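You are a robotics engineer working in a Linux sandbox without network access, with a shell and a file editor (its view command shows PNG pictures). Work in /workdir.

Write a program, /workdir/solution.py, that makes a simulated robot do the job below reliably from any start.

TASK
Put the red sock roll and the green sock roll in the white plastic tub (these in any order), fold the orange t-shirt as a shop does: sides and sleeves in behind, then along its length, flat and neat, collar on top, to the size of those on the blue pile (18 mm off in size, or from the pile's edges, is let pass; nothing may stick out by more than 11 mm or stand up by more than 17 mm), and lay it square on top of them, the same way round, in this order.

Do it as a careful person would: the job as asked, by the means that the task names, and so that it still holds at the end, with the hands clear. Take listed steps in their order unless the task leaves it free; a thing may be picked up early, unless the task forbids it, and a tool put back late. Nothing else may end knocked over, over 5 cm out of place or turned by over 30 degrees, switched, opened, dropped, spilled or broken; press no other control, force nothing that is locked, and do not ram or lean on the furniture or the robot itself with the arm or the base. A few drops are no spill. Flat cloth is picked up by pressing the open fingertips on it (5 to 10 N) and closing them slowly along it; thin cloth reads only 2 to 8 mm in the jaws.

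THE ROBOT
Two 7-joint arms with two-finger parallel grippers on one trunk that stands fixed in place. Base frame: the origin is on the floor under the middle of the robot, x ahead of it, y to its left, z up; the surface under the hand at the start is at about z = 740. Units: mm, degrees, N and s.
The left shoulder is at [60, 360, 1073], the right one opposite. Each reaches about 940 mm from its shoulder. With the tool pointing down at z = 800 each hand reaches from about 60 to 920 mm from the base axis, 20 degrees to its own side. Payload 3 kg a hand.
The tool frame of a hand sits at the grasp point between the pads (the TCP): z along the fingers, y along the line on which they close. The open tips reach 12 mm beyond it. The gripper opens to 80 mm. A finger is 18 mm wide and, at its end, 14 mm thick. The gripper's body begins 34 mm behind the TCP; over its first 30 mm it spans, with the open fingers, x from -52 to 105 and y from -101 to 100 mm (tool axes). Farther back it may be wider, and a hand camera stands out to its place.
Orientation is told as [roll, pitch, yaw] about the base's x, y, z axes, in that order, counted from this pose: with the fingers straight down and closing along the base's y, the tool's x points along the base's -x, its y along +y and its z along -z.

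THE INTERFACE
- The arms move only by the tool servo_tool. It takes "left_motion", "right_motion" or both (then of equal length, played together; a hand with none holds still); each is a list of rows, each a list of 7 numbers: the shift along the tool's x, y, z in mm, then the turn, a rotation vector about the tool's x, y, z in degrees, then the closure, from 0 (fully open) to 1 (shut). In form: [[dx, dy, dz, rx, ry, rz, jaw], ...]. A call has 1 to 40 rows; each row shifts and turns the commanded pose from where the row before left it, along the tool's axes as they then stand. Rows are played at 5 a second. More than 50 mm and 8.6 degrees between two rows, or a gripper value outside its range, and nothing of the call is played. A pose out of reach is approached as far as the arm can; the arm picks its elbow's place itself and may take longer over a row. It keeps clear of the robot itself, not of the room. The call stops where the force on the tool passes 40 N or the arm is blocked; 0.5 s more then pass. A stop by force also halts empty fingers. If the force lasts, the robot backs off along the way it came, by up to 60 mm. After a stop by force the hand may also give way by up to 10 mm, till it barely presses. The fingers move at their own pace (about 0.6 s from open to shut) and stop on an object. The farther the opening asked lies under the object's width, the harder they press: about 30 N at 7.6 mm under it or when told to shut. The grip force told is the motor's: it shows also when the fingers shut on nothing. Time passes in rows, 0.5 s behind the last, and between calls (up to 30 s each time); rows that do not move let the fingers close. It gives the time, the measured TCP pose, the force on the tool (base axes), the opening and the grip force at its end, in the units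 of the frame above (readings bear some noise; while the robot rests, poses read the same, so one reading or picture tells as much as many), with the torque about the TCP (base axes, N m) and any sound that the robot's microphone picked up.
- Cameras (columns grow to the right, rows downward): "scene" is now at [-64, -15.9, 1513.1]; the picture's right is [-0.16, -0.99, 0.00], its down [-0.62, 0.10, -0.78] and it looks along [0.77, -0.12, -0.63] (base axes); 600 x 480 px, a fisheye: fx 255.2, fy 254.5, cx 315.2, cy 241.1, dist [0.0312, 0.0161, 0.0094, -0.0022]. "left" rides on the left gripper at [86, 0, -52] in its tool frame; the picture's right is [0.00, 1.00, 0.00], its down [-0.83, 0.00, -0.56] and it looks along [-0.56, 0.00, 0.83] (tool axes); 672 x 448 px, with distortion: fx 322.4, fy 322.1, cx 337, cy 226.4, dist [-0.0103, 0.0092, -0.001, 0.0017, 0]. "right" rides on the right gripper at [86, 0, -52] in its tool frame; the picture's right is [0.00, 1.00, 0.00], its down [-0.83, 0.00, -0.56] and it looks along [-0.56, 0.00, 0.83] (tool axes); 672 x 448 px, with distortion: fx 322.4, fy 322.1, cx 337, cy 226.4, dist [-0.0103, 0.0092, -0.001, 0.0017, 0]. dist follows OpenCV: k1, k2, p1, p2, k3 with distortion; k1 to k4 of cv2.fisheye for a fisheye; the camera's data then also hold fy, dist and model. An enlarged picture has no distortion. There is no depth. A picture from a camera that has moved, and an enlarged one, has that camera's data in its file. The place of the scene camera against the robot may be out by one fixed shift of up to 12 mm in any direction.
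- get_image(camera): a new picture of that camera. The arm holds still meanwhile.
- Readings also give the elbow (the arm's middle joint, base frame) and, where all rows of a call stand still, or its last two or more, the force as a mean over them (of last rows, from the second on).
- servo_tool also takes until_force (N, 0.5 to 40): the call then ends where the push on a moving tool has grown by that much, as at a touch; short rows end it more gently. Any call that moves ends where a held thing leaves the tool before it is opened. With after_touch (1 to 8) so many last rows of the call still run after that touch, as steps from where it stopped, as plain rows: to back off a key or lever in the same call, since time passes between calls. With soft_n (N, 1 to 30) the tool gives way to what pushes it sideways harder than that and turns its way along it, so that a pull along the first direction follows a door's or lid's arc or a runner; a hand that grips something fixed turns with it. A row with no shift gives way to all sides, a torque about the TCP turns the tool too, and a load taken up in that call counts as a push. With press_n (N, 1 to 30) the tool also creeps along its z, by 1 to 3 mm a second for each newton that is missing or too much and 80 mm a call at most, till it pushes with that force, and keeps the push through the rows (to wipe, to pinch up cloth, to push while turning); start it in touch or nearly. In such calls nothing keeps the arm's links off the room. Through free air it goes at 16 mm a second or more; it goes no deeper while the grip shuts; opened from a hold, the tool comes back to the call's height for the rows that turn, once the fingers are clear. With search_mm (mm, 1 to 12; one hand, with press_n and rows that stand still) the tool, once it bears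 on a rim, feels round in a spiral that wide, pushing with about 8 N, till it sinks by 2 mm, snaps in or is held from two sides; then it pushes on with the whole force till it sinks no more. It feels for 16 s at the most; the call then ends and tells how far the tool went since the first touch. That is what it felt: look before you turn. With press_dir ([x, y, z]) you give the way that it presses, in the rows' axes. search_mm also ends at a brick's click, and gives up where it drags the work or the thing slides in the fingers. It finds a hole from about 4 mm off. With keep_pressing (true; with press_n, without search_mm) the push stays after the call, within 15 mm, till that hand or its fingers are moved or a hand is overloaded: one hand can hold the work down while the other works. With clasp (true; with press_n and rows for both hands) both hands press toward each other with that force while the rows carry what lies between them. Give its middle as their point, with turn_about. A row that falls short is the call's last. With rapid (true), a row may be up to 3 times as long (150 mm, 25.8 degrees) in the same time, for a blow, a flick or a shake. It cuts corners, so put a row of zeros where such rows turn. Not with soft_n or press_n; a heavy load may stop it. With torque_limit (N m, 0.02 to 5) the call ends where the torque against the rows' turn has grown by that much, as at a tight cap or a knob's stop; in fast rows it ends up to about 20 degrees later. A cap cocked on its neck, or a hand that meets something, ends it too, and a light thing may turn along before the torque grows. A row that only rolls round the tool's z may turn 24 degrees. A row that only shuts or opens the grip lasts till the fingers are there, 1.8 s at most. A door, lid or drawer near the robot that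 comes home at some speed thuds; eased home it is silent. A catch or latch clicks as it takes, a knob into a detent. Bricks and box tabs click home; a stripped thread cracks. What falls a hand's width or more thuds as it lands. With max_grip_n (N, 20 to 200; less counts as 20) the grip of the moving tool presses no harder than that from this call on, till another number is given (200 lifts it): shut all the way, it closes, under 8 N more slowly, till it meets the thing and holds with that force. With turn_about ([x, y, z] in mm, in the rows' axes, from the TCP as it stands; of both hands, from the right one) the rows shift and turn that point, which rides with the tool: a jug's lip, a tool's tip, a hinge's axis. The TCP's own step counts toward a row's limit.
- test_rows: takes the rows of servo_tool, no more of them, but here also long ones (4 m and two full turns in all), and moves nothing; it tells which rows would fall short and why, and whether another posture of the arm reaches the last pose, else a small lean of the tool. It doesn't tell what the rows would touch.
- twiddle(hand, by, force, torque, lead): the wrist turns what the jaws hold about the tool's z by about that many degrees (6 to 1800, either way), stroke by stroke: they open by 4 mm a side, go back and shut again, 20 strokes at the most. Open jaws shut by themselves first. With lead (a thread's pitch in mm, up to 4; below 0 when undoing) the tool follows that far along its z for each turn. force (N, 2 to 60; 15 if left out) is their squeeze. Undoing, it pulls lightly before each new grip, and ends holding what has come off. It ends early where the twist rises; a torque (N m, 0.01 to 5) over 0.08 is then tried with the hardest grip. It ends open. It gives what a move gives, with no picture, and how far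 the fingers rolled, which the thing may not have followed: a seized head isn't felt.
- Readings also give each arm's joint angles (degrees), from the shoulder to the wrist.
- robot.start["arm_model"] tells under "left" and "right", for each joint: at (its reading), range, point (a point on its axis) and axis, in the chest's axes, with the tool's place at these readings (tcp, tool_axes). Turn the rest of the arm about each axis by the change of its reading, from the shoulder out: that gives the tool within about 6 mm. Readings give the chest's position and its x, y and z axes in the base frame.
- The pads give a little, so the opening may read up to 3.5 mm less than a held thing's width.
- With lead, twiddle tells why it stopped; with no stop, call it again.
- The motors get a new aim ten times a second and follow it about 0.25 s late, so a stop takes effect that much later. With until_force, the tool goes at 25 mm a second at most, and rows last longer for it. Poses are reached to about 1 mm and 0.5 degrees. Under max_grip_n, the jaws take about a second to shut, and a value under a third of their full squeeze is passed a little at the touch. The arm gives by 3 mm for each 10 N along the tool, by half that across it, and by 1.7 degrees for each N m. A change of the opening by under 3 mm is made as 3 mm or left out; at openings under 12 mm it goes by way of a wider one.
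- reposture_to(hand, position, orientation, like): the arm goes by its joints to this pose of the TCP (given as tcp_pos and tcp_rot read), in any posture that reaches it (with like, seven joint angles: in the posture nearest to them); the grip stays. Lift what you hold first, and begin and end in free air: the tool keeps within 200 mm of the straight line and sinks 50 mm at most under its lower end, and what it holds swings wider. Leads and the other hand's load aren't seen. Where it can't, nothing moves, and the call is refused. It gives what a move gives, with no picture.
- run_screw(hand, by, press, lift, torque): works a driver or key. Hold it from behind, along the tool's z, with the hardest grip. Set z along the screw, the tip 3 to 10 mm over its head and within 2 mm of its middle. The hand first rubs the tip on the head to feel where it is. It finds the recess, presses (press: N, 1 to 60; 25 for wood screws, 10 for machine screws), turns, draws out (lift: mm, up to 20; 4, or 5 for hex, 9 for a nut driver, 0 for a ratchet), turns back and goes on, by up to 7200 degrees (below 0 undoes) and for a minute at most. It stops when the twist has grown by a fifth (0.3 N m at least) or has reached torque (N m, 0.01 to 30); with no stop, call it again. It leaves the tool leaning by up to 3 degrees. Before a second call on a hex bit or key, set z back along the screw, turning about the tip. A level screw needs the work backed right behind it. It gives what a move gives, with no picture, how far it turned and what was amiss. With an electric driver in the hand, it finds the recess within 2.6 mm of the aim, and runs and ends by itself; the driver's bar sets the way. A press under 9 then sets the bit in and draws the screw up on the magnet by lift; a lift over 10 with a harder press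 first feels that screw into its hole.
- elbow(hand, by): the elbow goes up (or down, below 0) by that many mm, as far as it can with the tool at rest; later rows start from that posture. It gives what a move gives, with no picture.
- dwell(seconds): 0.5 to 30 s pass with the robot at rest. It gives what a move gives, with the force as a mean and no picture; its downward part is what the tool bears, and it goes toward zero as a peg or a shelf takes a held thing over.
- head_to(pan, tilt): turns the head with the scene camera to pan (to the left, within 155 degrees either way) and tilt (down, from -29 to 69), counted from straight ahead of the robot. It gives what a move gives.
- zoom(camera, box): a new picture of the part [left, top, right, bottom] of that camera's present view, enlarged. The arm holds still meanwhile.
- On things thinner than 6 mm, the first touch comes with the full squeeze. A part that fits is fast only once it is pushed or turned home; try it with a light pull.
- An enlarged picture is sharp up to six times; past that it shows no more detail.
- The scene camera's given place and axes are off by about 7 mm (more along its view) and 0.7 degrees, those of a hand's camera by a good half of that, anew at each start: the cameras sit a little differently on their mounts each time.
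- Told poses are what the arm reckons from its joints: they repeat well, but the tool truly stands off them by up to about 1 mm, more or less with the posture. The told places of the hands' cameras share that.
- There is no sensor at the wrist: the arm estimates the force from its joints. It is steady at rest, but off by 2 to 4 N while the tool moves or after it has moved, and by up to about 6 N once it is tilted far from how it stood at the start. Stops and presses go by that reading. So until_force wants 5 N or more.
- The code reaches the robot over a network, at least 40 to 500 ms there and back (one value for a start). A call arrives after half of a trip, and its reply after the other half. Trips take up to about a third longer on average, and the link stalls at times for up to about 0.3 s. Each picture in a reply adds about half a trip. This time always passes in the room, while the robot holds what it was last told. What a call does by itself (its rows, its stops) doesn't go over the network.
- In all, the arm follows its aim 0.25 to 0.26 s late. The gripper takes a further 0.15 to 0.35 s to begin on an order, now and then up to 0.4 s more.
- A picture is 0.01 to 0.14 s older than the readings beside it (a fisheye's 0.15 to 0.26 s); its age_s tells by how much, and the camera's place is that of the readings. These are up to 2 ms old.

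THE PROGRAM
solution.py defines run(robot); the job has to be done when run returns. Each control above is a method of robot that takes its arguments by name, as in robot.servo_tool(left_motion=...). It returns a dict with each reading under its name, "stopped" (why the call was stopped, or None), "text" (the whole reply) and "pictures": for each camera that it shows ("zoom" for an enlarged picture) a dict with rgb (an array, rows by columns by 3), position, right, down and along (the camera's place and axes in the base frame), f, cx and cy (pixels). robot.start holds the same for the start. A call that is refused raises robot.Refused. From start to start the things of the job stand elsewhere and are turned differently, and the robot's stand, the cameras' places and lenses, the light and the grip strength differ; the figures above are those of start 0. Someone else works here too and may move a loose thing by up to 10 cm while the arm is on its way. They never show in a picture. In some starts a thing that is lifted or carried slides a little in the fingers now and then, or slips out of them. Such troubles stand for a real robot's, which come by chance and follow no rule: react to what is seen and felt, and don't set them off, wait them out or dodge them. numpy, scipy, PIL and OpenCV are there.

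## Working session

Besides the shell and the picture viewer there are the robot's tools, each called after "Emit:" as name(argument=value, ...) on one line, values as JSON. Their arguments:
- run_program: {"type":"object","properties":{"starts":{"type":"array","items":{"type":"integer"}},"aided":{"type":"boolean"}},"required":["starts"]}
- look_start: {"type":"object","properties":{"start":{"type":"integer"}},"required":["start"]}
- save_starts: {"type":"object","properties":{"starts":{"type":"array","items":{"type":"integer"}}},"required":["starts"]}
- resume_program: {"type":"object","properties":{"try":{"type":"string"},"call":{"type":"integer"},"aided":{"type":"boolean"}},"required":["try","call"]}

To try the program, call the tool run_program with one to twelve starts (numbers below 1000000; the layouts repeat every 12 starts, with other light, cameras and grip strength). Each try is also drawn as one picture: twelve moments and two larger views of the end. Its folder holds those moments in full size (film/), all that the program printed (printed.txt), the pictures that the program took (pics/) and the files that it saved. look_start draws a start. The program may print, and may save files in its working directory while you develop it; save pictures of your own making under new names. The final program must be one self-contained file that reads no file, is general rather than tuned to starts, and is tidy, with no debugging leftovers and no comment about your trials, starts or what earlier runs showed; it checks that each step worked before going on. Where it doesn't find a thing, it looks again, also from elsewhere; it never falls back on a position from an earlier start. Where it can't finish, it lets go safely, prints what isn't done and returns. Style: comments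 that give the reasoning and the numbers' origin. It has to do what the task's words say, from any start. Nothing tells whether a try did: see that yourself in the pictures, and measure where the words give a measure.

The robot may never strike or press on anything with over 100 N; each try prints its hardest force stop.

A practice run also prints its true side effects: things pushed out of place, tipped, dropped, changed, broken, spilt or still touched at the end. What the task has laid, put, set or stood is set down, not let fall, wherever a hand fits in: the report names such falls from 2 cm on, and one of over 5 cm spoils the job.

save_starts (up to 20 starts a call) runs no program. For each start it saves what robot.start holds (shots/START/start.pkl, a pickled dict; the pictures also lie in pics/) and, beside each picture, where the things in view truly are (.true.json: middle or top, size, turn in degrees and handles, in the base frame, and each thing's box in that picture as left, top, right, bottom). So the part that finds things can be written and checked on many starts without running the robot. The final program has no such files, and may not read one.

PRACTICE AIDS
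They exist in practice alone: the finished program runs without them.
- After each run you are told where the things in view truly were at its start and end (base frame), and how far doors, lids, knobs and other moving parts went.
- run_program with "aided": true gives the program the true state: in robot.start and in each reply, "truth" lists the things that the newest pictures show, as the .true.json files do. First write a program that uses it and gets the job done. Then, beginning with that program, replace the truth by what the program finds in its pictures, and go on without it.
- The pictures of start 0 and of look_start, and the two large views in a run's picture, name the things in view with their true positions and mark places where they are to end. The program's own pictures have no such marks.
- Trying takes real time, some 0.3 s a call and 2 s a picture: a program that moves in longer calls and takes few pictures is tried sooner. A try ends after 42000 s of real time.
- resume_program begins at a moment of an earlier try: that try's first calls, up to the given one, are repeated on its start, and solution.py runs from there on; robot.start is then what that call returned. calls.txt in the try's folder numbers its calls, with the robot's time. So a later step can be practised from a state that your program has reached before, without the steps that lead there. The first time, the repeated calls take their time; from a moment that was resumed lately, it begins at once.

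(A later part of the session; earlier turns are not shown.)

```bash
cd /workdir; cat src/c_vision.py src/f_outline.py src/spy.py
```

```text
# ---------------------------------------------------------------- seeing
# Pictures are redrawn as plans: views from straight above of a level plane, GRID mm to a pixel,
# with the far side up and the robot's left on the left.

GRID = 1.5
PLAN_X = 1270.0 - GRID * np.arange(560)
PLAN_Y = 750.0 - GRID * np.arange(1060)


def project(picture, points):
    """Column and row at which points of the base frame appear in a picture."""
    d = np.asarray(points, float) - picture["position"]
    depth = np.maximum(d @ picture["along"], 1e-6)
    x, y = d @ picture["right"] / depth, d @ picture["down"] / depth
    if picture.get("model") == "fisheye":
        r = np.hypot(x, y) + 1e-9
        t, k = np.arctan(r), picture["dist"]
        s = t * (1 + k[0] * t ** 2 + k[1] * t ** 4 + k[2] * t ** 6 + k[3] * t ** 8) / r
        x, y = x * s, y * s
    elif "dist" in picture:
        k1, k2, p1, p2, k3 = picture["dist"]
        r2 = np.minimum(x * x + y * y, 4.0)
        s = 1 + k1 * r2 + k2 * r2 ** 2 + k3 * r2 ** 3
        x, y = (x * s + 2 * p1 * x * y + p2 * (r2 + 2 * x * x), y * s + p1 * (r2 + 2 * y * y) + 2 * p2 * x * y)
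    return picture["cx"] + picture["f"] * x, picture["cy"] + picture.get("fy", picture["f"]) * y


def to_base(rows, columns):
    return np.stack([PLAN_X[0] - GRID * np.asarray(rows), PLAN_Y[0] - GRID * np.asarray(columns)], -1)


def to_plan(points):
    """Column and row in a plan of flat points."""
    points = np.asarray(points, float)
    return np.stack([(PLAN_Y[0] - points[..., 1]) / GRID, (PLAN_X[0] - points[..., 0]) / GRID], -1)


def plan(picture, z, layer):
    """A layer (an array the size of the picture) redrawn on the level plane at height z."""
    grid = np.stack(np.broadcast_arrays(PLAN_X[:, None], PLAN_Y[None, :], z), -1).astype(np.float32)
    u, v = project(picture, grid)
    return cv2.remap(layer, u.astype(np.float32), v.astype(np.float32), cv2.INTER_LINEAR)


def unhidden(picture):
    """Pixels of a hand camera that its own open fingers, low on both sides, cannot cover."""
    v, u = np.indices(picture["rgb"].shape[:2])
    down, aside = (v - picture["cy"]) / picture["f"], np.abs(u - picture["cx"]) / picture["f"]
    return (down < 0.245) | (aside < 0.32) | (aside > 0.4 + down)


def tints(picture):
    """Log red/green, log blue/green and log brightness, each less that of the wooden top.

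    Ratios do not change in a shadow, and taking the wood's off removes the camera's colour cast.
    """
    logs = np.log(cv2.GaussianBlur(picture["rgb"], (0, 0), 0.7).astype(np.float32) + 3)
    t = np.dstack([logs[..., 0] - logs[..., 1], logs[..., 2] - logs[..., 1], logs[..., 1]])
    # The wood is sought among the pixels that show the plane of the top within the arms' reach.
    # Under all casts its ratios lie near 0.22 and -0.33, so the search starts there.
    u, v = project(picture, np.mgrid[560:1100:6, -450:350:6, TABLE:TABLE + 1].reshape(3, -1).T)
    seen = (u >= 0) & (u < t.shape[1]) & (v >= 0) & (v < t.shape[0])
    some, wood = t[v[seen].astype(int), u[seen].astype(int)], np.array([0.22, -0.33, 4.8])
    for spread in (0.13, 0.09, 0.06):
        near = (np.abs(some[:, :2] - wood[:2]).max(1) < spread) & (some[:, 2] > 4.0)
        if near.sum() > 50:
            wood = np.median(some[near], axis=0)
    return t - wood.astype(np.float32)


def coloured(picture, colour):
    """Mask of a colour. The bounds lie about half way between its tints and the wood's (0, 0)."""
    red, blue, light = np.moveaxis(tints(picture), -1, 0)
    if colour == "orange":                    # tints about (0.16, -0.41)
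        mask = (red - blue > 0.27) & (blue < -0.14) & (red > -0.02) & (red < 0.45) & (light > -2.0)
    elif colour == "red":                     # (0.73, 0.23)
        mask = (red > 0.42) & (light > -1.8)
    elif colour == "green":                   # (-0.66, -0.15)
        mask = (red < -0.3) & (blue < 0.12) & (red + blue < -0.35) & (light > -1.8)
    elif colour == "blue":                    # (-0.48, 0.6), against grey as well
        mask = (blue - red > 0.72) & (blue > 0.35)
    elif colour == "wood":
        mask = (np.abs(red) < 0.13) & (np.abs(blue) < 0.14) & (light > -1.0)
    else:                                     # white or grey, (-0.2, 0.25)
        mask = (blue - red > 0.2) & (blue - red < 0.72) & (blue > 0.08) & (light > -1.6)
    return mask.astype(np.float32)


def patches(mask, least):
    """The connected patches of a plan mask with at least that area (mm2), largest first."""
    count, labels, stats, _ = cv2.connectedComponentsWithStats(mask.astype(np.uint8), connectivity=4)
    order = sorted(range(1, count), key=lambda k: -stats[k, cv2.CC_STAT_AREA])
    return [labels == k for k in order if stats[k, cv2.CC_STAT_AREA] * GRID ** 2 >= least]


def points_of(mask):
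    return to_base(*np.nonzero(mask))


def opened(mask, size):
    disc = cv2.getStructuringElement(cv2.MORPH_ELLIPSE, (size, size))
    return cv2.morphologyEx(mask.astype(np.uint8), cv2.MORPH_OPEN, disc) > 0


def box_round(points, top):
    middle, (a, b), turn = cv2.minAreaRect(points.astype(np.float32))
    return Box(middle, wrap(turn if a >= b else turn + 90, 180), max(a, b) + GRID, min(a, b) + GRID, top)


# Colour, the lowest and highest level of its outline, its top, its rough length and width, and by
# what share these may be off. A roll is oval, so its width depends on how it lies.
THINGS = {
    "red sock roll": ("red", 754.0, 770.0, 785.0, 66.0, 42.0, 0.4),
    "green sock roll": ("green", 754.0, 770.0, 785.0, 66.0, 42.0, 0.4),
    "tub": ("grey", 750.0, 785.0, 785.0, 182.0, 129.0, 0.25),
    "basket": ("grey", 750.0, 800.0, 800.0, 310.0, 234.0, 0.15),
    "pile": ("blue", 750.0, 776.0, 781.0, 226.0, 205.0, 0.25),
    "full pile": ("blue", 750.0, 790.0, 781.0, 240.0, 214.0, 0.45),
}
# What lies in or on a thing belongs to its footprint.
CONTENTS = {"basket": ("orange",), "tub": ("red", "green"), "full pile": ("orange",)}


def find_box(picture, name, left_edge=np.inf):
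    """The footprint of a thing that is wholly in view, or None.

    Redrawn at its top's height, a thing's sides smear toward the camera; redrawn at its foot's,
    away from it. What both plans share is the footprint. Past the table's left edge lies the room,
    which is as grey as the basket.
    """
    colour, low, high, top, length, width, leeway = THINGS[name]
    mask, clear = coloured(picture, colour), unhidden(picture).astype(np.float32)
    for content in CONTENTS.get(name, ()):
        mask = np.maximum(mask, cv2.dilate(coloured(picture, content), np.ones((5, 5))))
    shared = (plan(picture, low, mask * clear) > 0.5) & (plan(picture, high, mask * clear) > 0.5) & (PLAN_Y < left_edge)
    unseen = np.minimum(plan(picture, low, clear), plan(picture, high, clear)) < 0.5
    unseen = cv2.dilate(unseen.astype(np.uint8), np.ones((5, 5))) > 0
    for patch in patches(opened(binary_fill_holes(shared), 19 if name == "basket" else 3), 0.45 * length * width):
        box = box_round(points_of(patch), top)
        # A thing that touches the edge of the view may be cut off, so its size must fit closely.
        allowed = 0.06 if (patch & unseen).any() else leeway
        if max(abs(box.length / length - 1), abs(box.width / width - 1)) < allowed:
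            return box
    return None


def table_edges(picture):
    """The front and the left edge of the top, as far as the picture shows it."""
    top = points_of(patches(opened(plan(picture, TABLE, coloured(picture, "wood")) > 0.5, 7), 0.0)[0])
    return np.percentile(top[:, 0], 0.3) - GRID, np.percentile(top[:, 1], 99.85) + GRID


def remounted(picture, error):
    """The picture's camera data corrected by a mount error (shift in mm, turn in degrees; tool axes)."""
    tool = picture["tool"]
    turn = tool @ Rotation.from_rotvec(error[3:], degrees=True).as_matrix() @ tool.T
    return dict(picture, position=picture["position"] + tool @ error[:3],
                **{axis: turn @ picture[axis] for axis in ("right", "down", "along")})


def wood_grain(picture):
    """The grain of the bare top in the plan, and where it can be trusted."""
    t = tints(picture)
    bare = (np.abs(t[..., :2]).max(-1) < 0.16) & unhidden(picture)
    bare = cv2.morphologyEx(bare.astype(np.uint8), cv2.MORPH_CLOSE, np.ones((3, 3)))
    light = plan(picture, TABLE, np.ascontiguousarray(t[..., 2]))
    trusted = cv2.erode((plan(picture, TABLE, bare.astype(np.float32)) > 0.9).astype(np.uint8), np.ones((13, 13)))
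    return (cv2.GaussianBlur(light, (0, 0), 0.8) - cv2.GaussianBlur(light, (0, 0), 4.0)) * trusted, trusted


def grain_matches(first, second, half=22, search=18):
    """Pairs of flat points that show the same spot of grain in two plans, with how sharply they fit."""
    (grain, trusted), (other, also) = first, second
    share = cv2.blur((trusted & also).astype(np.float32), (2 * half + 1, 2 * half + 1))
    edge, pairs = half + search, []
    for i in range(edge, share.shape[0] - edge, half):
        for j in range(edge, share.shape[1] - edge, half):
            if share[i, j] < 0.9:
                continue
            score = cv2.matchTemplate(other[i - edge:i + edge + 1, j - edge:j + edge + 1],
                                      grain[i - half:i + half + 1, j - half:j + half + 1], cv2.TM_CCORR_NORMED)
            r, c = np.unravel_index(np.argmax(score), score.shape)
            if score[r, c] < 0.4 or min(r, c) == 0 or max(r, c) == 2 * search:
                continue
            # A parabola through the peak gives its place between pixels and its sharpness.
            before, after = np.array([score[r - 1, c], score[r, c - 1]]), np.array([score[r + 1, c], score[r, c + 1]])
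            bend = 2 * score[r, c] - before - after + 1e-6
            shift = np.array([r, c]) - search + (after - before) / (2 * bend)
            pairs.append((to_base(i, j), to_base(i + shift[0], j + shift[1]), np.sqrt(bend)))
    return pairs


def mount_errors(pictures):
    """Each hand camera's error on its mount, from views of the top with the wrists turned differently.

    The told places are off by about 4 mm and 0.4 degrees, which is over 10 mm on the table. The
    true mounts are those with which all views put each spot of grain in the same place.
    """
    part = {"left": slice(0, 6), "right": slice(6, 12)}
    likely = np.tile([4.0] * 3 + [0.4] * 3, 2)
    errors = np.zeros(12)
    for search in (18, 5):
        views = [remounted(p, errors[part[p["hand"]]]) for p in pictures]
        grains = [wood_grain(v) for v in views]
        links = []
        for a in range(len(views)):
            for b in range(a):
                pairs = grain_matches(grains[a], grains[b], search=search)
                if pairs:
                    here, there, weight = map(np.array, zip(*pairs))
                    rays = [(np.c_[flat, np.full(len(flat), TABLE)] - views[k]["position"]) @ camera_axes(views[k])
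                            for k, flat in ((a, here), (b, there))]
                    links.append((a, b, *rays, weight))
        if not links:
            break

        def misfit(trial):
            cameras = [remounted(p, trial[part[p["hand"]]]) for p in pictures]
            rest = [(on_table(cameras[a], ra) - on_table(cameras[b], rb)) * w * 3 for a, b, ra, rb, w in links]
            return np.concatenate([r.ravel() for r in rest] + [trial / likely])

        errors = least_squares(misfit, errors, loss="cauchy" if search < 10 else "soft_l1", x_scale=likely).x
    return {hand: errors[part[hand]] for hand in HANDS}


def camera_axes(picture):
    return np.stack([picture["right"], picture["down"], picture["along"]], 1)


def on_table(picture, rays):
    rays = rays @ camera_axes(picture).T
    return picture["position"][:2] + rays[:, :2] * ((TABLE - picture["position"][2]) / rays[:, 2:])


def relief(pictures, box, level):
    """Heights above the level within a box, a millimetre to a pixel, from pictures taken some way apart.

    Each is redrawn on one plane after another. Where a plane meets the cloth, its grain agrees in all of them.
    """
    along, aside = np.mgrid[-box.length / 2:box.length / 2, -box.width / 2:box.width / 2]
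    flat = box.middle + along[..., None] * heading(box.turn) + aside[..., None] * across(heading(box.turn))
    lights = [np.log(p["rgb"].astype(np.float32).mean(2) + 3) for p in pictures]
    heights, scores = np.arange(-8.0, 72.0), []
    for height in heights:
        grains = []
        for picture, light in zip(pictures, lights):
            u, v = project(picture, np.dstack([flat, np.full(along.shape, level + height)]))
            drawn = cv2.remap(light, u.astype(np.float32), v.astype(np.float32), cv2.INTER_CUBIC)
            grain = cv2.GaussianBlur(drawn, (0, 0), 1.0) - cv2.GaussianBlur(drawn, (0, 0), 3.5)
            grains.append(grain / np.sqrt(cv2.GaussianBlur(grain * grain, (0, 0), 4.0) + 1e-6))
        scores.append(cv2.GaussianBlur(sum(grains[k] * grains[k - 1] for k in range(len(grains))), (0, 0), 6.0))
    return heights[np.argmax(scores, axis=0)], flat


# ---------------------------------------------------------------- the shirt's outline
# Points of the flat shirt are given as (aside, down): mm from its middle line and from the line
# through the collar's tips. The figures are measured on pictures of the shirt lying flat.

NECK = [(0, 18), (30, 13), (57, 0), (69, 11)]
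SHOULDER = [(152, 44), (215, 80)]
CUFF = [(273, 127), (222, 212)]
HALF_WIDTH, LENGTH = 180.0, 485.0


def mirrored(points):
    return [(-aside, down) for aside, down in reversed(points)]


# Stretches of the outline, all running round the shirt the same way, for the side with aside > 0.
TOP_PART = mirrored(NECK[1:]) + NECK + SHOULDER
SLEEVE_PART = NECK + SHOULDER + CUFF
HEM_PART = [(HALF_WIDTH, LENGTH - 140), (HALF_WIDTH, LENGTH), (HALF_WIDTH - 170, LENGTH)]


class Lie:
    """How a flat part of the shirt lies: where its pattern's origin is, and the bearing of "down"."""

    def __init__(self, origin, turn, misfit=0.0):
        self.origin, self.turn, self.misfit = np.asarray(origin, float), turn, misfit

    def at(self, points):
        points = np.asarray(points, float)
        return self.origin + points[..., 1:] * heading(self.turn) - points[..., :1] * across(heading(self.turn))

    def pattern(self, points):
        d = np.asarray(points, float) - self.origin
        return np.stack([-d @ across(heading(self.turn)), d @ heading(self.turn)], -1)


class Sight:
    """The shirt as one picture shows it on the level plane at height z."""

    def __init__(self, picture, z, front):
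        self.picture, self.z, self.front = picture, z, front
        found = patches(opened(plan(picture, z, coloured(picture, "orange")) > 0.5, 3), 2500.0)
        if not found:
            raise Trouble("the shirt is not in view")
        self.mask = found[0]
        self.points = points_of(self.mask)
        # Where the cloth hangs over the table's edge or leaves the picture, its outline tells nothing.
        shown = plan(picture, z, unhidden(picture).astype(np.float32)) > 0.9
        self.known = (cv2.erode(shown.astype(np.uint8), np.ones((5, 5))) > 0) & (PLAN_X[:, None] > front)
        depth = [cv2.distanceTransform(m.astype(np.uint8), cv2.DIST_L2, 5) for m in (~self.mask, self.mask)]
        self.outside = GRID * (depth[0] - depth[1] + self.mask - 0.5)
        contours = cv2.findContours(self.mask.astype(np.uint8), cv2.RETR_EXTERNAL, cv2.CHAIN_APPROX_NONE)[0]
        columns, rows = max(contours, key=len)[:, 0].T
        self.rim = to_base(rows, columns)[self.known[rows, columns]]

    def _errors(self, points, wanted, order):
        """By how much points are farther out of the cloth than wanted. Unseen ones count as 6 mm."""
        columns, rows = np.moveaxis(to_plan(points), -1, 0)
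        error = map_coordinates(self.outside, [rows, columns], order=order, mode="nearest") - wanted
        return np.where(map_coordinates(self.known, [rows, columns], order=0), error, 6.0)

    def fit(self, part, side, turn, leeway):
        """The lie at which a stretch of the pattern, on that side (1 or -1), best follows the outline.

        Probes 4 mm inside and outside of the stretch are tried all along the outline and at all
        turns within the leeway, and the best tries are refined. The misfit is their mean error in mm.
        """
        corners = np.array(part, float)
        run = np.r_[0.0, np.cumsum(np.linalg.norm(np.diff(corners, axis=0), axis=1))]
        line = np.stack([np.interp(np.arange(0.0, run[-1], 8.0), run, c) for c in corners.T], 1)
        step = np.gradient(line, axis=0)
        outward = np.c_[step[:, 1], -step[:, 0]] / np.linalg.norm(step, axis=1)[:, None]
        probes = np.vstack([line + 4 * outward, line - 4 * outward]) * (side, 1)
        wanted = np.repeat([4.0, -4.0], len(line))
        anchor = line[len(line) // 4] * (side, 1)
        tries = []
        for angle in np.arange(turn - leeway, turn + leeway + 1, 5.0):
            shape = Lie((0, 0), angle).at(probes - anchor)
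            cost = np.minimum(np.abs(self._errors(self.rim[::3, None] + shape, wanted, 0)), 12).mean(1)
            tries.append((cost.min(), *self.rim[::3][cost.argmin()], angle))
        lies = []
        for _, *guess in sorted(tries)[:3]:
            best = least_squares(lambda g: self._errors(Lie(g[:2], g[2]).at(probes - anchor), wanted, 1), guess,
                                 loss="cauchy", f_scale=2.0, x_scale=(1, 1, 0.4), max_nfev=20)
            lies.append(Lie(Lie(best.x[:2], best.x[2]).at(-anchor), best.x[2], np.minimum(np.abs(best.fun), 12).mean()))
        return min(lies, key=lambda lie: lie.misfit)

    def tip(self, direction):
        """The shirt's farthest point that way over the table, and the direction from it into the cloth."""
        reach = self.points @ direction - 1000 * (self.points[:, 0] < self.front + 8)
        tip = self.points[reach > reach.max() - 3].mean(0)
        return tip, unit(self.points[np.linalg.norm(self.points - tip, axis=1) < 45].mean(0) - tip)

    def edge(self, lie, side, begin, end):
        """How far aside, at those two distances down, the straight line along one long edge runs."""
        aside, down = lie.pattern(self.points).T
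        steps = np.arange(begin, end, 10.0)
        bands = [(d + 5, (side * aside[(down >= d) & (down < d + 10)]).max()) for d in steps if ((down >= d) & (down < d + 10)).any()]
        if len(bands) < 5:
            raise Trouble("the shirt is not where its outline said")
        at, reach = np.array(bands).T
        line = least_squares(lambda k: np.interp(at, (begin, end), k) - reach, [np.median(reach)] * 2, loss="cauchy", f_scale=2.0)
        return side * line.x

    def ends(self, lie, aside):
        """How far down the cloth begins and ends on the line that far aside."""
        across_line, down = lie.pattern(self.points).T
        down = down[np.abs(across_line - aside) < 4]
        if len(down) < 100:
            raise Trouble("the shirt is not where its outline said")
        return np.percentile(down, [0.2, 99.8]) + (-GRID / 2, GRID / 2)

    def sides(self, box):
        """How far the cloth reaches from the box's middle along each of its four sides, in bands of 10 mm.

        The corners, which are round, are left out.
        """
        along, aside = box.local(self.points)
        profiles = []
        for out, by, size in ((along, aside, box.width), (aside, along, box.length), (-along, aside, box.width), (-aside, along, box.length)):
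            bands = np.linspace(25 - size / 2, size / 2 - 25, 18)
            profiles.append([out[np.abs(by - band) < 6].max(initial=0.0) + GRID / 2 for band in bands])
        return np.array(profiles)

    def ring(self, lie):
        """How much darker than the cloth beside it the seam is that only the front's collar has.

        That seam follows an ellipse 67 mm wide and 70 mm deep. It is sought within 8 mm of there,
        on the near side only, since a folded sleeve may lie on the other.
        """
        light = np.log(cv2.GaussianBlur(self.picture["rgb"][..., 1].astype(np.float32), (0, 0), 0.5) + 3)
        angles = np.radians(np.arange(-62.0, 0.0, 1.0))
        shifts = np.mgrid[-8:9:1.0, -3:14:1.0].reshape(2, -1).T[:, None]

        def along(grown):
            flat = lie.at(shifts + np.c_[(67 + grown) * np.sin(angles), (70 + grown) * np.cos(angles)])
            columns, rows = project(self.picture, np.dstack([flat, np.full(flat.shape[:2], self.z)]))
            return map_coordinates(light, [rows, columns], order=1, mode="nearest")

        return np.clip((along(-4.0) + along(9.0)) / 2 - along(0.0), -0.1, 0.1).mean(1).max()


import time as _time, json as _json
_LOG = open("log.txt", "a"); _ST = open("state.jsonl", "a")
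def print(*a):
    _LOG.write(" ".join(str(x) for x in a) + "\n"); _LOG.flush()
np.set_printoptions(precision=1, suppress=True, linewidth=200)
PEEK = globals().get("PEEK", False)
_CELL = []
_init = Cell.__init__
def _init2(self, robot):
    _init(self, robot); _CELL.append(self)
Cell.__init__ = _init2
def _box(b): return [list(map(float, b.middle)), float(b.turn), float(b.length), float(b.width), float(b.top)]
def _dump(n):
    if _CELL:
        c = _CELL[-1]
        _ST.write(_json.dumps(dict(n=n, errors={h: list(map(float, e)) for h, e in c.errors.items()}, boxes={k: _box(b) for k, b in c.boxes.items()},
            home={k: _box(b) for k, b in getattr(c, "home", {}).items()}, front=None if c.front is None else float(c.front), left_edge=float(min(c.left_edge, 9999)), lane=float(getattr(c, "lane", 0) or 0), hem=float(c.hem or 0),
            yaw={h: float(v) for h, v in c.arms.yaw.items()}, opening={h: float(v) for h, v in c.arms.opening.items()})) + "\n"); _ST.flush()
def restore(robot, s):
    c = Cell(robot); c.errors = {h: np.array(e) for h, e in s["errors"].items()}; c.boxes = {k: Box(*b) for k, b in s["boxes"].items()}
    c.home = {k: Box(*b) for k, b in s["home"].items()}; c.front = c.arms.front = s["front"]; c.left_edge = s.get("left_edge", 9999); c.lane = s["lane"]; c.hem = s["hem"]; c.arms.yaw = s["yaw"]; c.arms.opening = s["opening"]
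    robot._n = s["n"]
    return c
def peek(cell, box=(165, 70, 465, 370)):
    cell.robot.zoom(camera="scene", box=list(box))
class Spy:
    def __init__(self, robot):
        self._r = robot; self.start = robot.start; self.Refused = robot.Refused; self._t = robot.start["time"]; self._n = 0; self._w = _time.time()
    def __getattr__(self, name):
        def call(**k):
            _dump(self._n)
            r = getattr(self._r, name)(**k); self._n += 1
            s = "  #%d %s t=%.1f(+%.1f) w=%.0f" % (self._n, name[:5], r.get("time", self._t), r.get("time", self._t) - self._t, _time.time() - self._w); self._t = r.get("time", self._t)
            if name == "servo_tool":
                s += " %dr " % len(k.get("left_motion") or k.get("right_motion")) + " ".join(n for n in k if "motion" not in n)
                for h in HANDS:
                    if h + "_motion" in k:
                        s += " %s%s%s w%.1f F%s" % (h[0].upper(), np.round(r[h + "_tcp_pos"]).astype(int), np.round(r[h + "_tcp_rot"]).astype(int), r[h + "_width"], np.round(r[h + "_ft_force"]).astype(int)) + " e%s" % np.round(r[h + "_elbow"]).astype(int) + (" q%s" % np.round(r[h + "_joint angles"]).astype(int) if abs(r["left_tcp_pos"][1] - r["right_tcp_pos"][1]) < 100 else "")
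                s += " " + " ".join(l[:170] for l in r["text"].split("\n") if not l.startswith(("time", "left_", "right_", "chest", "head", "left joints", "right joints", "truth", "stops so far")))
            elif name in ("elbow", "reposture_to"):
                h = k["hand"]; s += " %s %s%s e%s q%s " % (h, np.round(r[h + "_tcp_pos"]).astype(int), np.round(r[h + "_tcp_rot"]).astype(int), np.round(r[h + "_elbow"]).astype(int), np.round(r[h + "_joint angles"]).astype(int))
                s += " ".join(l[:170] for l in r["text"].split("\n") if not l.startswith(("time", "left_", "right_", "chest", "head", "left joints", "right joints", "truth", "stops so far")))
            elif name in ("get_image", "zoom"):
                s += " " + k["camera"]
                for t in r.get("truth") or []:
                    if "orange" in t.get("name", "") and t["lies_open"] != 0.19: s += " TRUTH %s top %d open %.2f" % (np.array(t["own_corners"] + [t["neck"]]).astype(int).tolist(), t["top_z"], t["lies_open"]) + (" CORNERS %s" % np.array(t["corners"]).astype(int).tolist() if t["lies_open"] < 0.65 else "")
                    if "blue" in t.get("name", "") and t["centre"][2] > 765: s += " BLUE %s %s" % (t["centre"][:2], t["yaw"])
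            print(s)
            if PEEK and name == "servo_tool" and not set(k) & {"press_n"} and any(0.8 < r[h + "_width"] < 14 and r[h + "_tcp_pos"][2] > 880 for h in HANDS):
                self.zoom(camera="scene", box=[165, 70, 465, 370])
            return r
        return call
_run = run
def run(robot):
    spy = Spy(robot)
    try:
        if robot.start['time'] == 0 and globals().get("HEAD", True): spy.head_to(pan=3, tilt=35)
        _run(spy)
    except Exception:
        import traceback; print(traceback.format_exc()); raise
    finally:
        _dump(spy._n)
```

```bash
cd /workdir; sed -n '/^def turn_onto_pile/,/^def see_stack/p' src_v11/i_fold.py; ls runs | tail -14; for s in 2 5 8; do grep -hE "^(variant|packet|collar|laying|stacked|neat|square|strip|stereo|STRICT|behind)" runs/024_start$s*/log.txt; done
```

```text
def turn_onto_pile(cell, collar):
    """Take the packet by the corners of its open end, and turn it over onto the pile."""
    for deeper in (0.0, 14.0, None):
        if deeper is None:
            raise Trouble("the shoulders do not come up with the hem")
        sight, box, lie = see_packet(cell, collar)
        near, far = (sight.edge(lie, side, -90.0, 90.0) for side in (-1, 1))
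        note("packet", box, near, far, far - near, [sight.ends(lie, a) for a in (-85, -57, 0, 57, 85)], lie.pattern(collar.origin))
        held, bites = pinch_end(cell, "right", sight, lie, (near[0], far[0]), 0, END_PINCH + deeper, END_OUT, 4)
        middle = lie.at(((near[0] + far[0]) / 2, np.mean([lie.pattern(p[:2])[1] for p in held.values()])))
        asides = {h: Lie(middle, lie.turn).pattern(p[:2])[0] for h, p in held.items()}

        def lifted(xy, turned, height, speed):
            return shifted(held, lie, Lie(xy, lie.turn - turned), {h: (asides[h], 0.0, TABLE + height) for h in HANDS}, speed=speed)

        # The hands begin to turn as they rise, since the arms would meet higher up.
        onward = heading(lie.turn)
        carry(cell, {**{h: changed(p, z=TABLE + 25) for h, p in held.items()}, "speed": 14}, lifted(middle + 34 * onward, 11, 95, 26))
        if not any([left_behind(cell, h, lie, held[h][:2]) for h in HANDS]):
            break
        back = lifted(middle + (END_PINCH / 2 + 16) * onward, 0, 24, 20)
        carry(cell, back, *lay_off(back, -onward, HEM_STROKE))
        cell.rest()
    pile = cell.boxes["pile"]
    goal = Lie(pile.middle, pile.turn)
    hang = box.length - np.mean(list(bites.values()))
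    ends = {h: box.length / 2 - bites[h] - 8 - 0.3 * END_STROKE for h in HANDS}
    top = pile.top - TABLE + hang + 22

    def laying(back, height, speed):
        leg = shifted(held, lie, goal, {h: (asides[h], ends[h] - back * hang, pile.top + max(height * hang, END_HEIGHT)) for h in HANDS}, speed=speed)
        cant = (CANT + END_CANT * (1 - height)) * heading(goal.turn)
        return {**leg, **{h: changed(leg[h], lean=leg[h][4:6] - cant) for h in HANDS}}

    # The fold comes down 20 mm short of its place, and is drawn there while the hands still bear most of the weight.
    # The rest of the way is that of a hanging chain that is laid down without sliding.
    carry(cell, lifted(middle + 25 * onward, 33, 170, 32), lifted(middle - 10 * onward, 55, top, 32),
          lifted(goal.at((0.0, -box.length / 2 - 20)), lie.turn - goal.turn, top, 30))
    end = laying(0, 0, 18)
    carry(cell, laying(1.04, 0.97, 20), laying(0.74, 0.86, 30), laying(0.41, 0.65, 30), laying(0.2, 0.43, 30), laying(0.065, 0.24, 24),
          end, *lay_off(end, heading(goal.turn), END_STROKE))
    cell.rest()


def see_stack(cell):
023_start8
023_start9
024_start0
024_start1
024_start10
024_start11
024_start2
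024_start3
024_start4
024_start5
024_start6
024_start7
024_start8
024_start9
variant 2 112.0 210.0 hem 36.0 end 46.0 -10.0 release 45.0 32.0 18.0
strip [[661.6  51.7] 91.2 487x227] [-112.0, -110.0] [112.0, 99.0] [224.0, 209.0] [240.0, 239.0, 239.0, 238.0, 237.0, 237.0, 236.0, 237.0, 240.0]
collar [[663.2 -10.5] 90.0 m0.0]
collar [[663.2 -10.5] 90.0 m0.0]
neat [[664.  114.4] 91.8 249x225] [249.0, 235.0] [225.0, 222.0] 11.596 13.775
STRICT the folded shirt's edges are not straight
neat [[664.  114.4] 91.8 249x225] [249.0, 235.0] [225.0, 222.0] 11.596 13.775
packet [[663.9 114.3] 91.7 249x225] [-110.0, -110.0] [111.0, 110.0] [220.0, 219.0] [[-108.0, 119.0], [-119.0, 121.0], [-109.0, 124.0], [-124.0, 120.0], [-109.0, 118.0]] [-4.0, -125.0]
behind 0.0
behind 0.0
stacked [[ 672.2 -218.2] 0.0 231x231] [[ 680.1 -213.2] 4.6 232x209] 307.0
square 17.922 0.097
neat [[ 672.2 -218.2] 0.0 231x231] [231.0, 222.0] [231.0, 220.0] 6.0 16.5
STRICT the shirt is not folded to the pile's size
neat [[ 672.2 -218.2] 0.0 231x231] [231.0, 222.0] [231.0, 220.0] 6.0 16.5
STRICT the shirt does not lie square on the pile
stacked [[ 673.6 -218.8] 3.2 235x225] [[ 680.1 -213.2] 4.6 232x209] 258.0
stereo [[ 673.6 -218.8] 3.2 235x225] [17.0, 25.0, 35.0, 40.0, 43.0] 53.51 [752.0, -110.0] [84.0, 104.0]
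variant 5 112.0 210.0 hem 36.0 end 46.0 2.0 release 45.0 32.0 18.0
strip [[657.7  55.1] 91.5 485x230] [-113.0, -110.0] [108.0, 103.0] [220.0, 213.0] [239.0, 238.0, 239.0, 239.0, 238.0, 239.0, 240.0, 240.0, 241.0]
collar [[656.5 -15. ] 90.0 m0.0]
collar [[656.5 -15. ] 90.0 m0.0]
neat [[658.8 111.8] 90.0 255x225] [255.0, 242.0] [225.0, 221.0] 10.5 13.5
STRICT the shirt is not folded to the pile's size
neat [[658.8 111.8] 90.0 255x225] [255.0, 242.0] [225.0, 221.0] 10.5 13.5
packet [[659.5 112.5] 90.0 253x226] [-114.0, -106.0] [111.0, 110.0] [225.0, 216.0] [[-104.0, 121.0], [-116.0, 124.0], [-115.0, 125.0], [-124.0, 124.0], [-115.0, 122.0]] [-3.0, -127.0]
behind 0.0
behind 0.0
stacked [[ 665.3 -219. ] 4.5 235x225] [[ 676.8 -216.5] 5.8 232x209] 376.0
square 14.369 0.096
neat [[ 665.3 -219. ] 4.5 235x225] [235.0, 226.0] [225.0, 222.0] 7.29 10.433
stacked [[ 665.6 -219.6] 4.2 235x224] [[ 676.8 -216.5] 5.8 232x209] 395.0
stereo [[ 665.6 -219.6] 4.2 235x224] [13.0, 22.0, 26.0, 30.0, 43.0] 62.308 [742.0, -110.0] [84.0, 104.0]
variant 8 112.0 210.0 hem 46.0 end 58.0 2.0 release 45.0 32.0 18.0
strip [[658.9  78.4] 91.2 483x225] [-109.0, -109.0] [109.0, 106.0] [217.0, 215.0] [239.0, 239.0, 238.0, 237.0, 237.0, 236.0, 237.0, 236.0, 237.0]
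collar [[660.2   4.5] 90.0 m0.0]
collar [[660.2   3. ] 90.0 m0.0]
neat [[666.5 129.6] 89.2 250x226] [250.0, 238.0] [226.0, 219.0] 9.749 9.312
packet [[667.2 129. ] 89.2 249x225] [-111.0, -108.0] [108.0, 105.0] [219.0, 213.0] [[-107.0, 117.0], [-125.0, 118.0], [-112.0, 124.0], [-122.0, 123.0], [-109.0, 122.0]] [-5.0, -126.0]
behind 0.0
behind 0.0
stacked [[ 673.7 -204.5] 1.6 242x221] [[ 683.4 -202.4] 4.8 232x207] 189.0
square 16.154 0.099
neat [[ 673.7 -204.5] 1.6 242x221] [242.0, 226.0] [221.0, 214.0] 9.476 11.558
STRICT the shirt does not lie square on the pile
stacked [[ 673.6 -203.9] 1.3 241x221] [[ 683.4 -202.4] 4.8 232x207] 189.0
stereo [[ 673.6 -203.9] 1.3 241x221] [13.0, 21.0, 27.0, 35.0, 38.0] 38.823 [616.0, -146.0] [-57.0, 60.0]
```

```bash
cd /workdir; for s in 2 5 8; do echo == $s; grep -n -E "^pile" runs/024_start$s/log.txt | cut -c1-200; awk '/^packet/{f=1} f' runs/024_start$s/log.txt | grep -E "servo|stacked" | sed -E 's/ F\[[^]]*\] e\[[^]]*\]( q\[[^]]*\])?//g' | cut -c1-190 | head -14; done
```

```text
== 2
144:pile [[ 679.4 -213.3] 4.6 232x209] [[ 681.2 -215. ] 3.0 231x209]
  #138 servo t=360.6(+1.4) w=5334 1r  L[577 191 926][  3 -27  -5] w45.6 R[ 764 -107  927][  -3   11 -171] w45.6 
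  #141 servo t=365.4(+2.7) w=5400 9r  L[572  42 764][  3 -27  -5] w45.6 R[762  42 763][  -3   11 -170] w45.6 
  #142 servo t=372.6(+7.2) w=5852 8r press_n L[578  42 760][  4 -27  -5] w4.4 R[765  44 761][  -3   11 -170] w8.4 
  #143 servo t=375.0(+2.4) w=5988 6r  L[578  92 840][  3 -27 -16] w4.2 R[761  60 840][ -3  11 179] w8.2 
  #147 servo t=381.4(+6.4) w=6311 19r  L[ 529 -138 1006][  4 -27 -92] w4.2 R[ 542 -322 1008][ -3  11 103] w7.6 
  #149 servo t=388.1(+6.7) w=6570 23r  L[ 765 -115  927][ -1 -40 -91] w56.2 R[ 782 -306  928][ 18   8 104] w55.6 
  #150 servo t=389.7(+1.6) w=6576 4r  L[764  14 928][ -1 -40 -91] w56.2 R[ 782 -435  929][ 18   8 104] w55.6 
  #153 servo t=398.7(+2.6) w=6600 9r  R[ 728 -213 1063][ 0 20  0] w77.6 
stacked [[ 672.2 -218.2] 0.0 231x231] [[ 680.1 -213.2] 4.6 232x209] 307.0
  #155 servo t=400.2(+1.5) w=6605 1r  R[ 729 -213 1062][ 0 20  0] w77.6 
stacked [[ 673.6 -218.8] 3.2 235x225] [[ 680.1 -213.2] 4.6 232x209] 258.0
  #157 servo t=402.6(+2.4) w=6612 2r  R[ 689 -258 1063][ 0 20  0] w77.6 
  #159 servo t=404.9(+2.3) w=6619 2r  R[ 751 -260 1062][ 1 16  0] w77.6 
  #161 servo t=407.2(+2.3) w=6625 2r  R[ 722 -180 1062][ 0 20  0] w77.6 
== 5
144:pile [[ 676.8 -216.5] 5.8 232x209] [[ 680.7 -219.2] 3.0 231x208]
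  #138 servo t=333.9(+1.3) w=5319 1r  L[566 181 926][  3 -27  -7] w45.9 R[ 756 -130  927][  -3    4 -172] w45.6 
  #141 servo t=338.1(+2.4) w=5357 9r  L[563  32 763][  3 -27  -7] w45.9 R[756  21 763][  -3    4 -172] w45.6 
  #142 servo t=341.9(+3.8) w=5607 8r press_n L[567  32 758][  3 -27  -7] w4.8 R[757  23 760][  -3    4 -172] w6.5 
  #143 servo t=343.7(+1.8) w=5710 6r  L[569  79 841][  3 -27 -18] w4.8 R[754  40 839][ -3   4 177] w6.5 
  #147 servo t=348.3(+4.6) w=6451 18r  L[ 522 -140 1025][  4 -27 -91] w4.4 R[ 541 -329 1026][ -3   4 104] w6.1 
  #149 servo t=359.0(+10.7) w=6963 25r  L[ 773 -113  925][  0 -42 -91] w56.4 R[ 795 -305  929][ 14   2 104] w56.1 
  #150 servo t=360.4(+1.4) w=6967 4r  L[773  17 925][  0 -42 -91] w56.4 R[ 796 -434  930][ 14   2 104] w56.1 
  #153 servo t=370.0(+3.3) w=6989 9r  R[ 725 -216 1063][ 0 20  0] w79.9 
stacked [[ 665.3 -219. ] 4.5 235x225] [[ 676.8 -216.5] 5.8 232x209] 376.0
  #155 servo t=371.1(+1.1) w=6992 1r  R[ 726 -217 1062][ 0 20  0] w79.9 
stacked [[ 665.6 -219.6] 4.2 235x224] [[ 676.8 -216.5] 5.8 232x209] 395.0
  #157 servo t=372.4(+1.3) w=6997 2r  R[ 679 -259 1063][ 0 20  0] w79.9 
  #159 servo t=373.7(+1.3) w=7002 2r  R[ 744 -259 1062][ 0 18  0] w79.9 
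  #161 servo t=374.8(+1.1) w=7005 2r  R[ 715 -180 1062][ 0 20  0] w79.9 
== 8
151:pile [[ 683.4 -202.4] 4.8 232x207] [[ 685.5 -200.4] 3.0 231x207]
  #147 servo t=338.7(+1.3) w=5001 1r  L[575 203 925][  3 -27  -7] w58.0 R[ 762 -104  926][  -3   10 -173] w57.7 
  #150 servo t=342.5(+2.1) w=5036 8r  L[572  52 764][  3 -27  -8] w58.0 R[760  44 764][  -3   10 -173] w57.7 
  #151 servo t=349.5(+7.0) w=5535 8r press_n L[577  51 760][  3 -27  -8] w7.4 R[763  46 761][  -3   10 -173] w8.7 
  #152 servo t=351.3(+1.8) w=5645 6r  L[578 102 841][  3 -27 -19] w7.1 R[759  62 840][ -3  10 176] w8.4 
  #156 servo t=356.5(+5.2) w=5991 18r  L[ 532 -128 1006][  3 -27 -92] w7.1 R[ 546 -311 1008][ -4  10 102] w8.1 
  #158 servo t=367.3(+10.8) w=6483 23r  L[ 769 -106  928][ -2 -40 -91] w56.1 R[ 786 -293  929][ 16   7 104] w56.4 
  #159 servo t=368.6(+1.3) w=6487 4r  L[768  23 929][ -2 -40 -91] w56.1 R[ 786 -423  929][ 16   7 104] w56.4 
  #162 servo t=378.2(+2.7) w=6517 9r  R[ 732 -201 1061][ 0 19  0] w80.0 
stacked [[ 673.7 -204.5] 1.6 242x221] [[ 683.4 -202.4] 4.8 232x207] 189.0
  #164 servo t=379.3(+1.1) w=6520 1r  R[ 732 -203 1062][ 0 19  0] w80.0 
stacked [[ 673.6 -203.9] 1.3 241x221] [[ 683.4 -202.4] 4.8 232x207] 189.0
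  #166 servo t=380.5(+1.2) w=6526 2r  R[ 688 -245 1062][ 0 20  0] w80.0 
  #168 servo t=381.6(+1.1) w=6530 2r  R[ 751 -243 1063][ 0 16  0] w80.0 
  #170 servo t=382.7(+1.1) w=6534 2r  R[ 724 -164 1062][ 0 19  0] w80.0 
```

```bash
cd /workdir; cat t_clash.py; cat kin.py | head -60; cat hm3.py; cat build.sh
```

```text
import re,glob,numpy as np,kin
def pts(h,q):
    x,S,P,A=kin.fk(h,q)
    z=S[:,2]; 
    return dict(elb=P[3],wr=P[4],w7=P[6]+A[6]*((P[5]-P[6])@A[6]),fl=x-z*100,tcp=x,cam=x+S@[95,0,-60],b1=x+S@[0,90,-60],b2=x+S@[0,-90,-60],sh=P[0])
def seg(a,b,c,d):
    t=np.linspace(0,1,25)[:,None]; A=a+(b-a)*t; B=c+(d-c)*t
    return np.linalg.norm(A[:,None]-B[None],axis=2).min()
SEG=[('up','sh','elb'),('fore','elb','wr'),('wrist','wr','w7'),('neck','w7','fl'),('body','b1','b2'),('cam','fl','cam')]
def rep(ql,qr):
    L,R=pts('left',ql),pts('right',qr)
    o=sorted((seg(L[a],L[b],R[c],R[d]),n,m) for n,a,b in SEG for m,c,d in SEG)
    return ' '.join('%s-%s %.0f'%(n,m,d) for d,n,m in o[:5])
if __name__=='__main__':
  for f in sorted(glob.glob('runs/019_start*/log.txt')+glob.glob('runs/020_start*/log.txt')):
    ql=qr=None
    for l in open(f):
        a=re.search(r' L\[.*?q\[(.*?)\]',l); b=re.search(r' R\[.*?q\[(.*?)\]',l)
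        if a: ql=np.array(a[1].split(),float)
        if b: qr=np.array(b[1].split(),float)
        if (a or b) and ql is not None and qr is not None and ('other arm' in l or ('press_n' in l and '020' in f)):
            print(f[5:16],l.split()[0],'BLOCK' if 'other arm' in l else '     ',rep(ql,qr))
"""offline arm model for choosing poses"""
import pickle, numpy as np
from scipy.spatial.transform import Rotation as Rot
M = pickle.load(open('/workdir/shots/0/start.pkl','rb'))['arm_model']
DOWN = np.diag([-1.0, 1.0, -1.0])
def att(r=0,p=0,y=0): return Rot.from_euler('xyz',[r,p,y],degrees=True).as_matrix()@DOWN
def rod(a,t):
    K=np.array([[0,-a[2],a[1]],[a[2],0,-a[0]],[-a[1],a[0],0]]);return np.eye(3)+np.sin(t)*K+(1-np.cos(t))*K@K
def fk(h,q):
    m=M[h];R=np.eye(3);t=np.array([0,0,1073.]);P=[];A=[]
    for i in range(7):
        a=np.array(m['axis'][i]);a/=np.linalg.norm(a);p=np.array(m['point'][i])
        P.append(R@p+t);A.append(R@a)
        S=rod(a,np.radians(q[i]-m['at'][i]));t=t+R@(p-S@p);R=R@S
    return R@np.array(m['tcp'])+t,R@np.array(m['tool_axes']).T,np.array(P),np.array(A)
def ik(h,p,R,q=None,it=60):
    m=M[h];q=np.array(m['at'] if q is None else q,float);lo,hi=np.array(m['range']).T
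    home=np.array([0,10,0,115,0,65,q[6]])
    for k in range(it):
        x,S,P,A=fk(h,q);e=np.r_[(p-x)/300,Rot.from_matrix(R@S.T).as_rotvec()]
        J=np.vstack([np.cross(A,x-P).T/300,A.T]);Ji=J.T@np.linalg.inv(J@J.T+1e-3*np.eye(6))
        n=np.linalg.norm(e);e=e*min(1,0.4/(n+1e-9))
        d=np.degrees(Ji@e)
        if k<it-15: d+=(np.eye(7)-Ji@J)@(0.1*(home-q)*np.array([.2,0,1,0,.3,0,0])+np.maximum(0,lo+20-q)*.5-np.maximum(0,q-hi+20)*.5)
        q=np.clip(q+d,lo,hi)
    x,S,P,A=fk(h,q)
    return q,np.linalg.norm(p-x),np.degrees(np.linalg.norm(Rot.from_matrix(R@S.T).as_rotvec())),P
def show(h,p,rpy,q=None):
    R=att(*rpy) if len(np.shape(rpy))==1 else rpy
    q,e,a,P=ik(h,np.array(p,float),R,q)
    print(h,p,rpy if len(np.shape(rpy))==1 else '','q',np.round(q).astype(int),'err %.0f %.0f'%(e,a),'elbow',np.round(P[3]),'wrist',np.round(P[4]),'d %.0f'%np.linalg.norm(P[4]-P[0]))
    return q
"""python3 hm3.py RUN starts... : plan and height map of the shirt on the pile"""
from hm2 import *
ims=[];lab=[]
for s in sys.argv[2:]:
    run='runs/%s_start%s'%(sys.argv[1],s); P=pics_with_truth(run); bs=before(run,'stereo')
    if not bs: continue
    b=bs[-1]; k=P.index(b)
    pics=[fixed(run,f,n) for n,c,t,f in P[k-2:k+1]]
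    l=line(run,b[0]); m=re.search(r'BLUE (\[.*?\]) (\S+)',l); c0=ast.literal_eval(m[1])
    x0,x1,y0,y1=c0[0]-150,c0[0]+140,c0[1]-135,c0[1]+135
    H,Q=relief(pics,x0,x1,y0,y1,np.arange(776,835,1.0),res=0.8)
    im=planview(pics[1],x0,x1,y0,y1,z=800,res=0.8,marks=b[2] or ())
    bx=g['Box'](c0,float(m[2]),215,244,0).corners(); poly=[np.c_[(y1-bx[:,1])/0.8,(x1-bx[:,0])/0.8].astype(np.int32)]
    cv2.polylines(im,poly,True,(255,0,0),1)
    ims.append(im); lab.append('s'+s+re.search(r' top \d+',l)[0])
    c=colour(H,781); c[Q<0.25]=0
    ims.append(c); lab.append('med %.0f'%(np.median(H[60:-60,50:-50])-781))
mont(ims,'view/a.png',6 if len(ims)>8 else 4,labels=lab)
#!/bin/sh
# build.sh tail.py [more]  -> dev solution with logging
cd /workdir; cat src/[a-y]_*.py "$@" src/spy.py > solution.py; python3 -m py_compile solution.py
```

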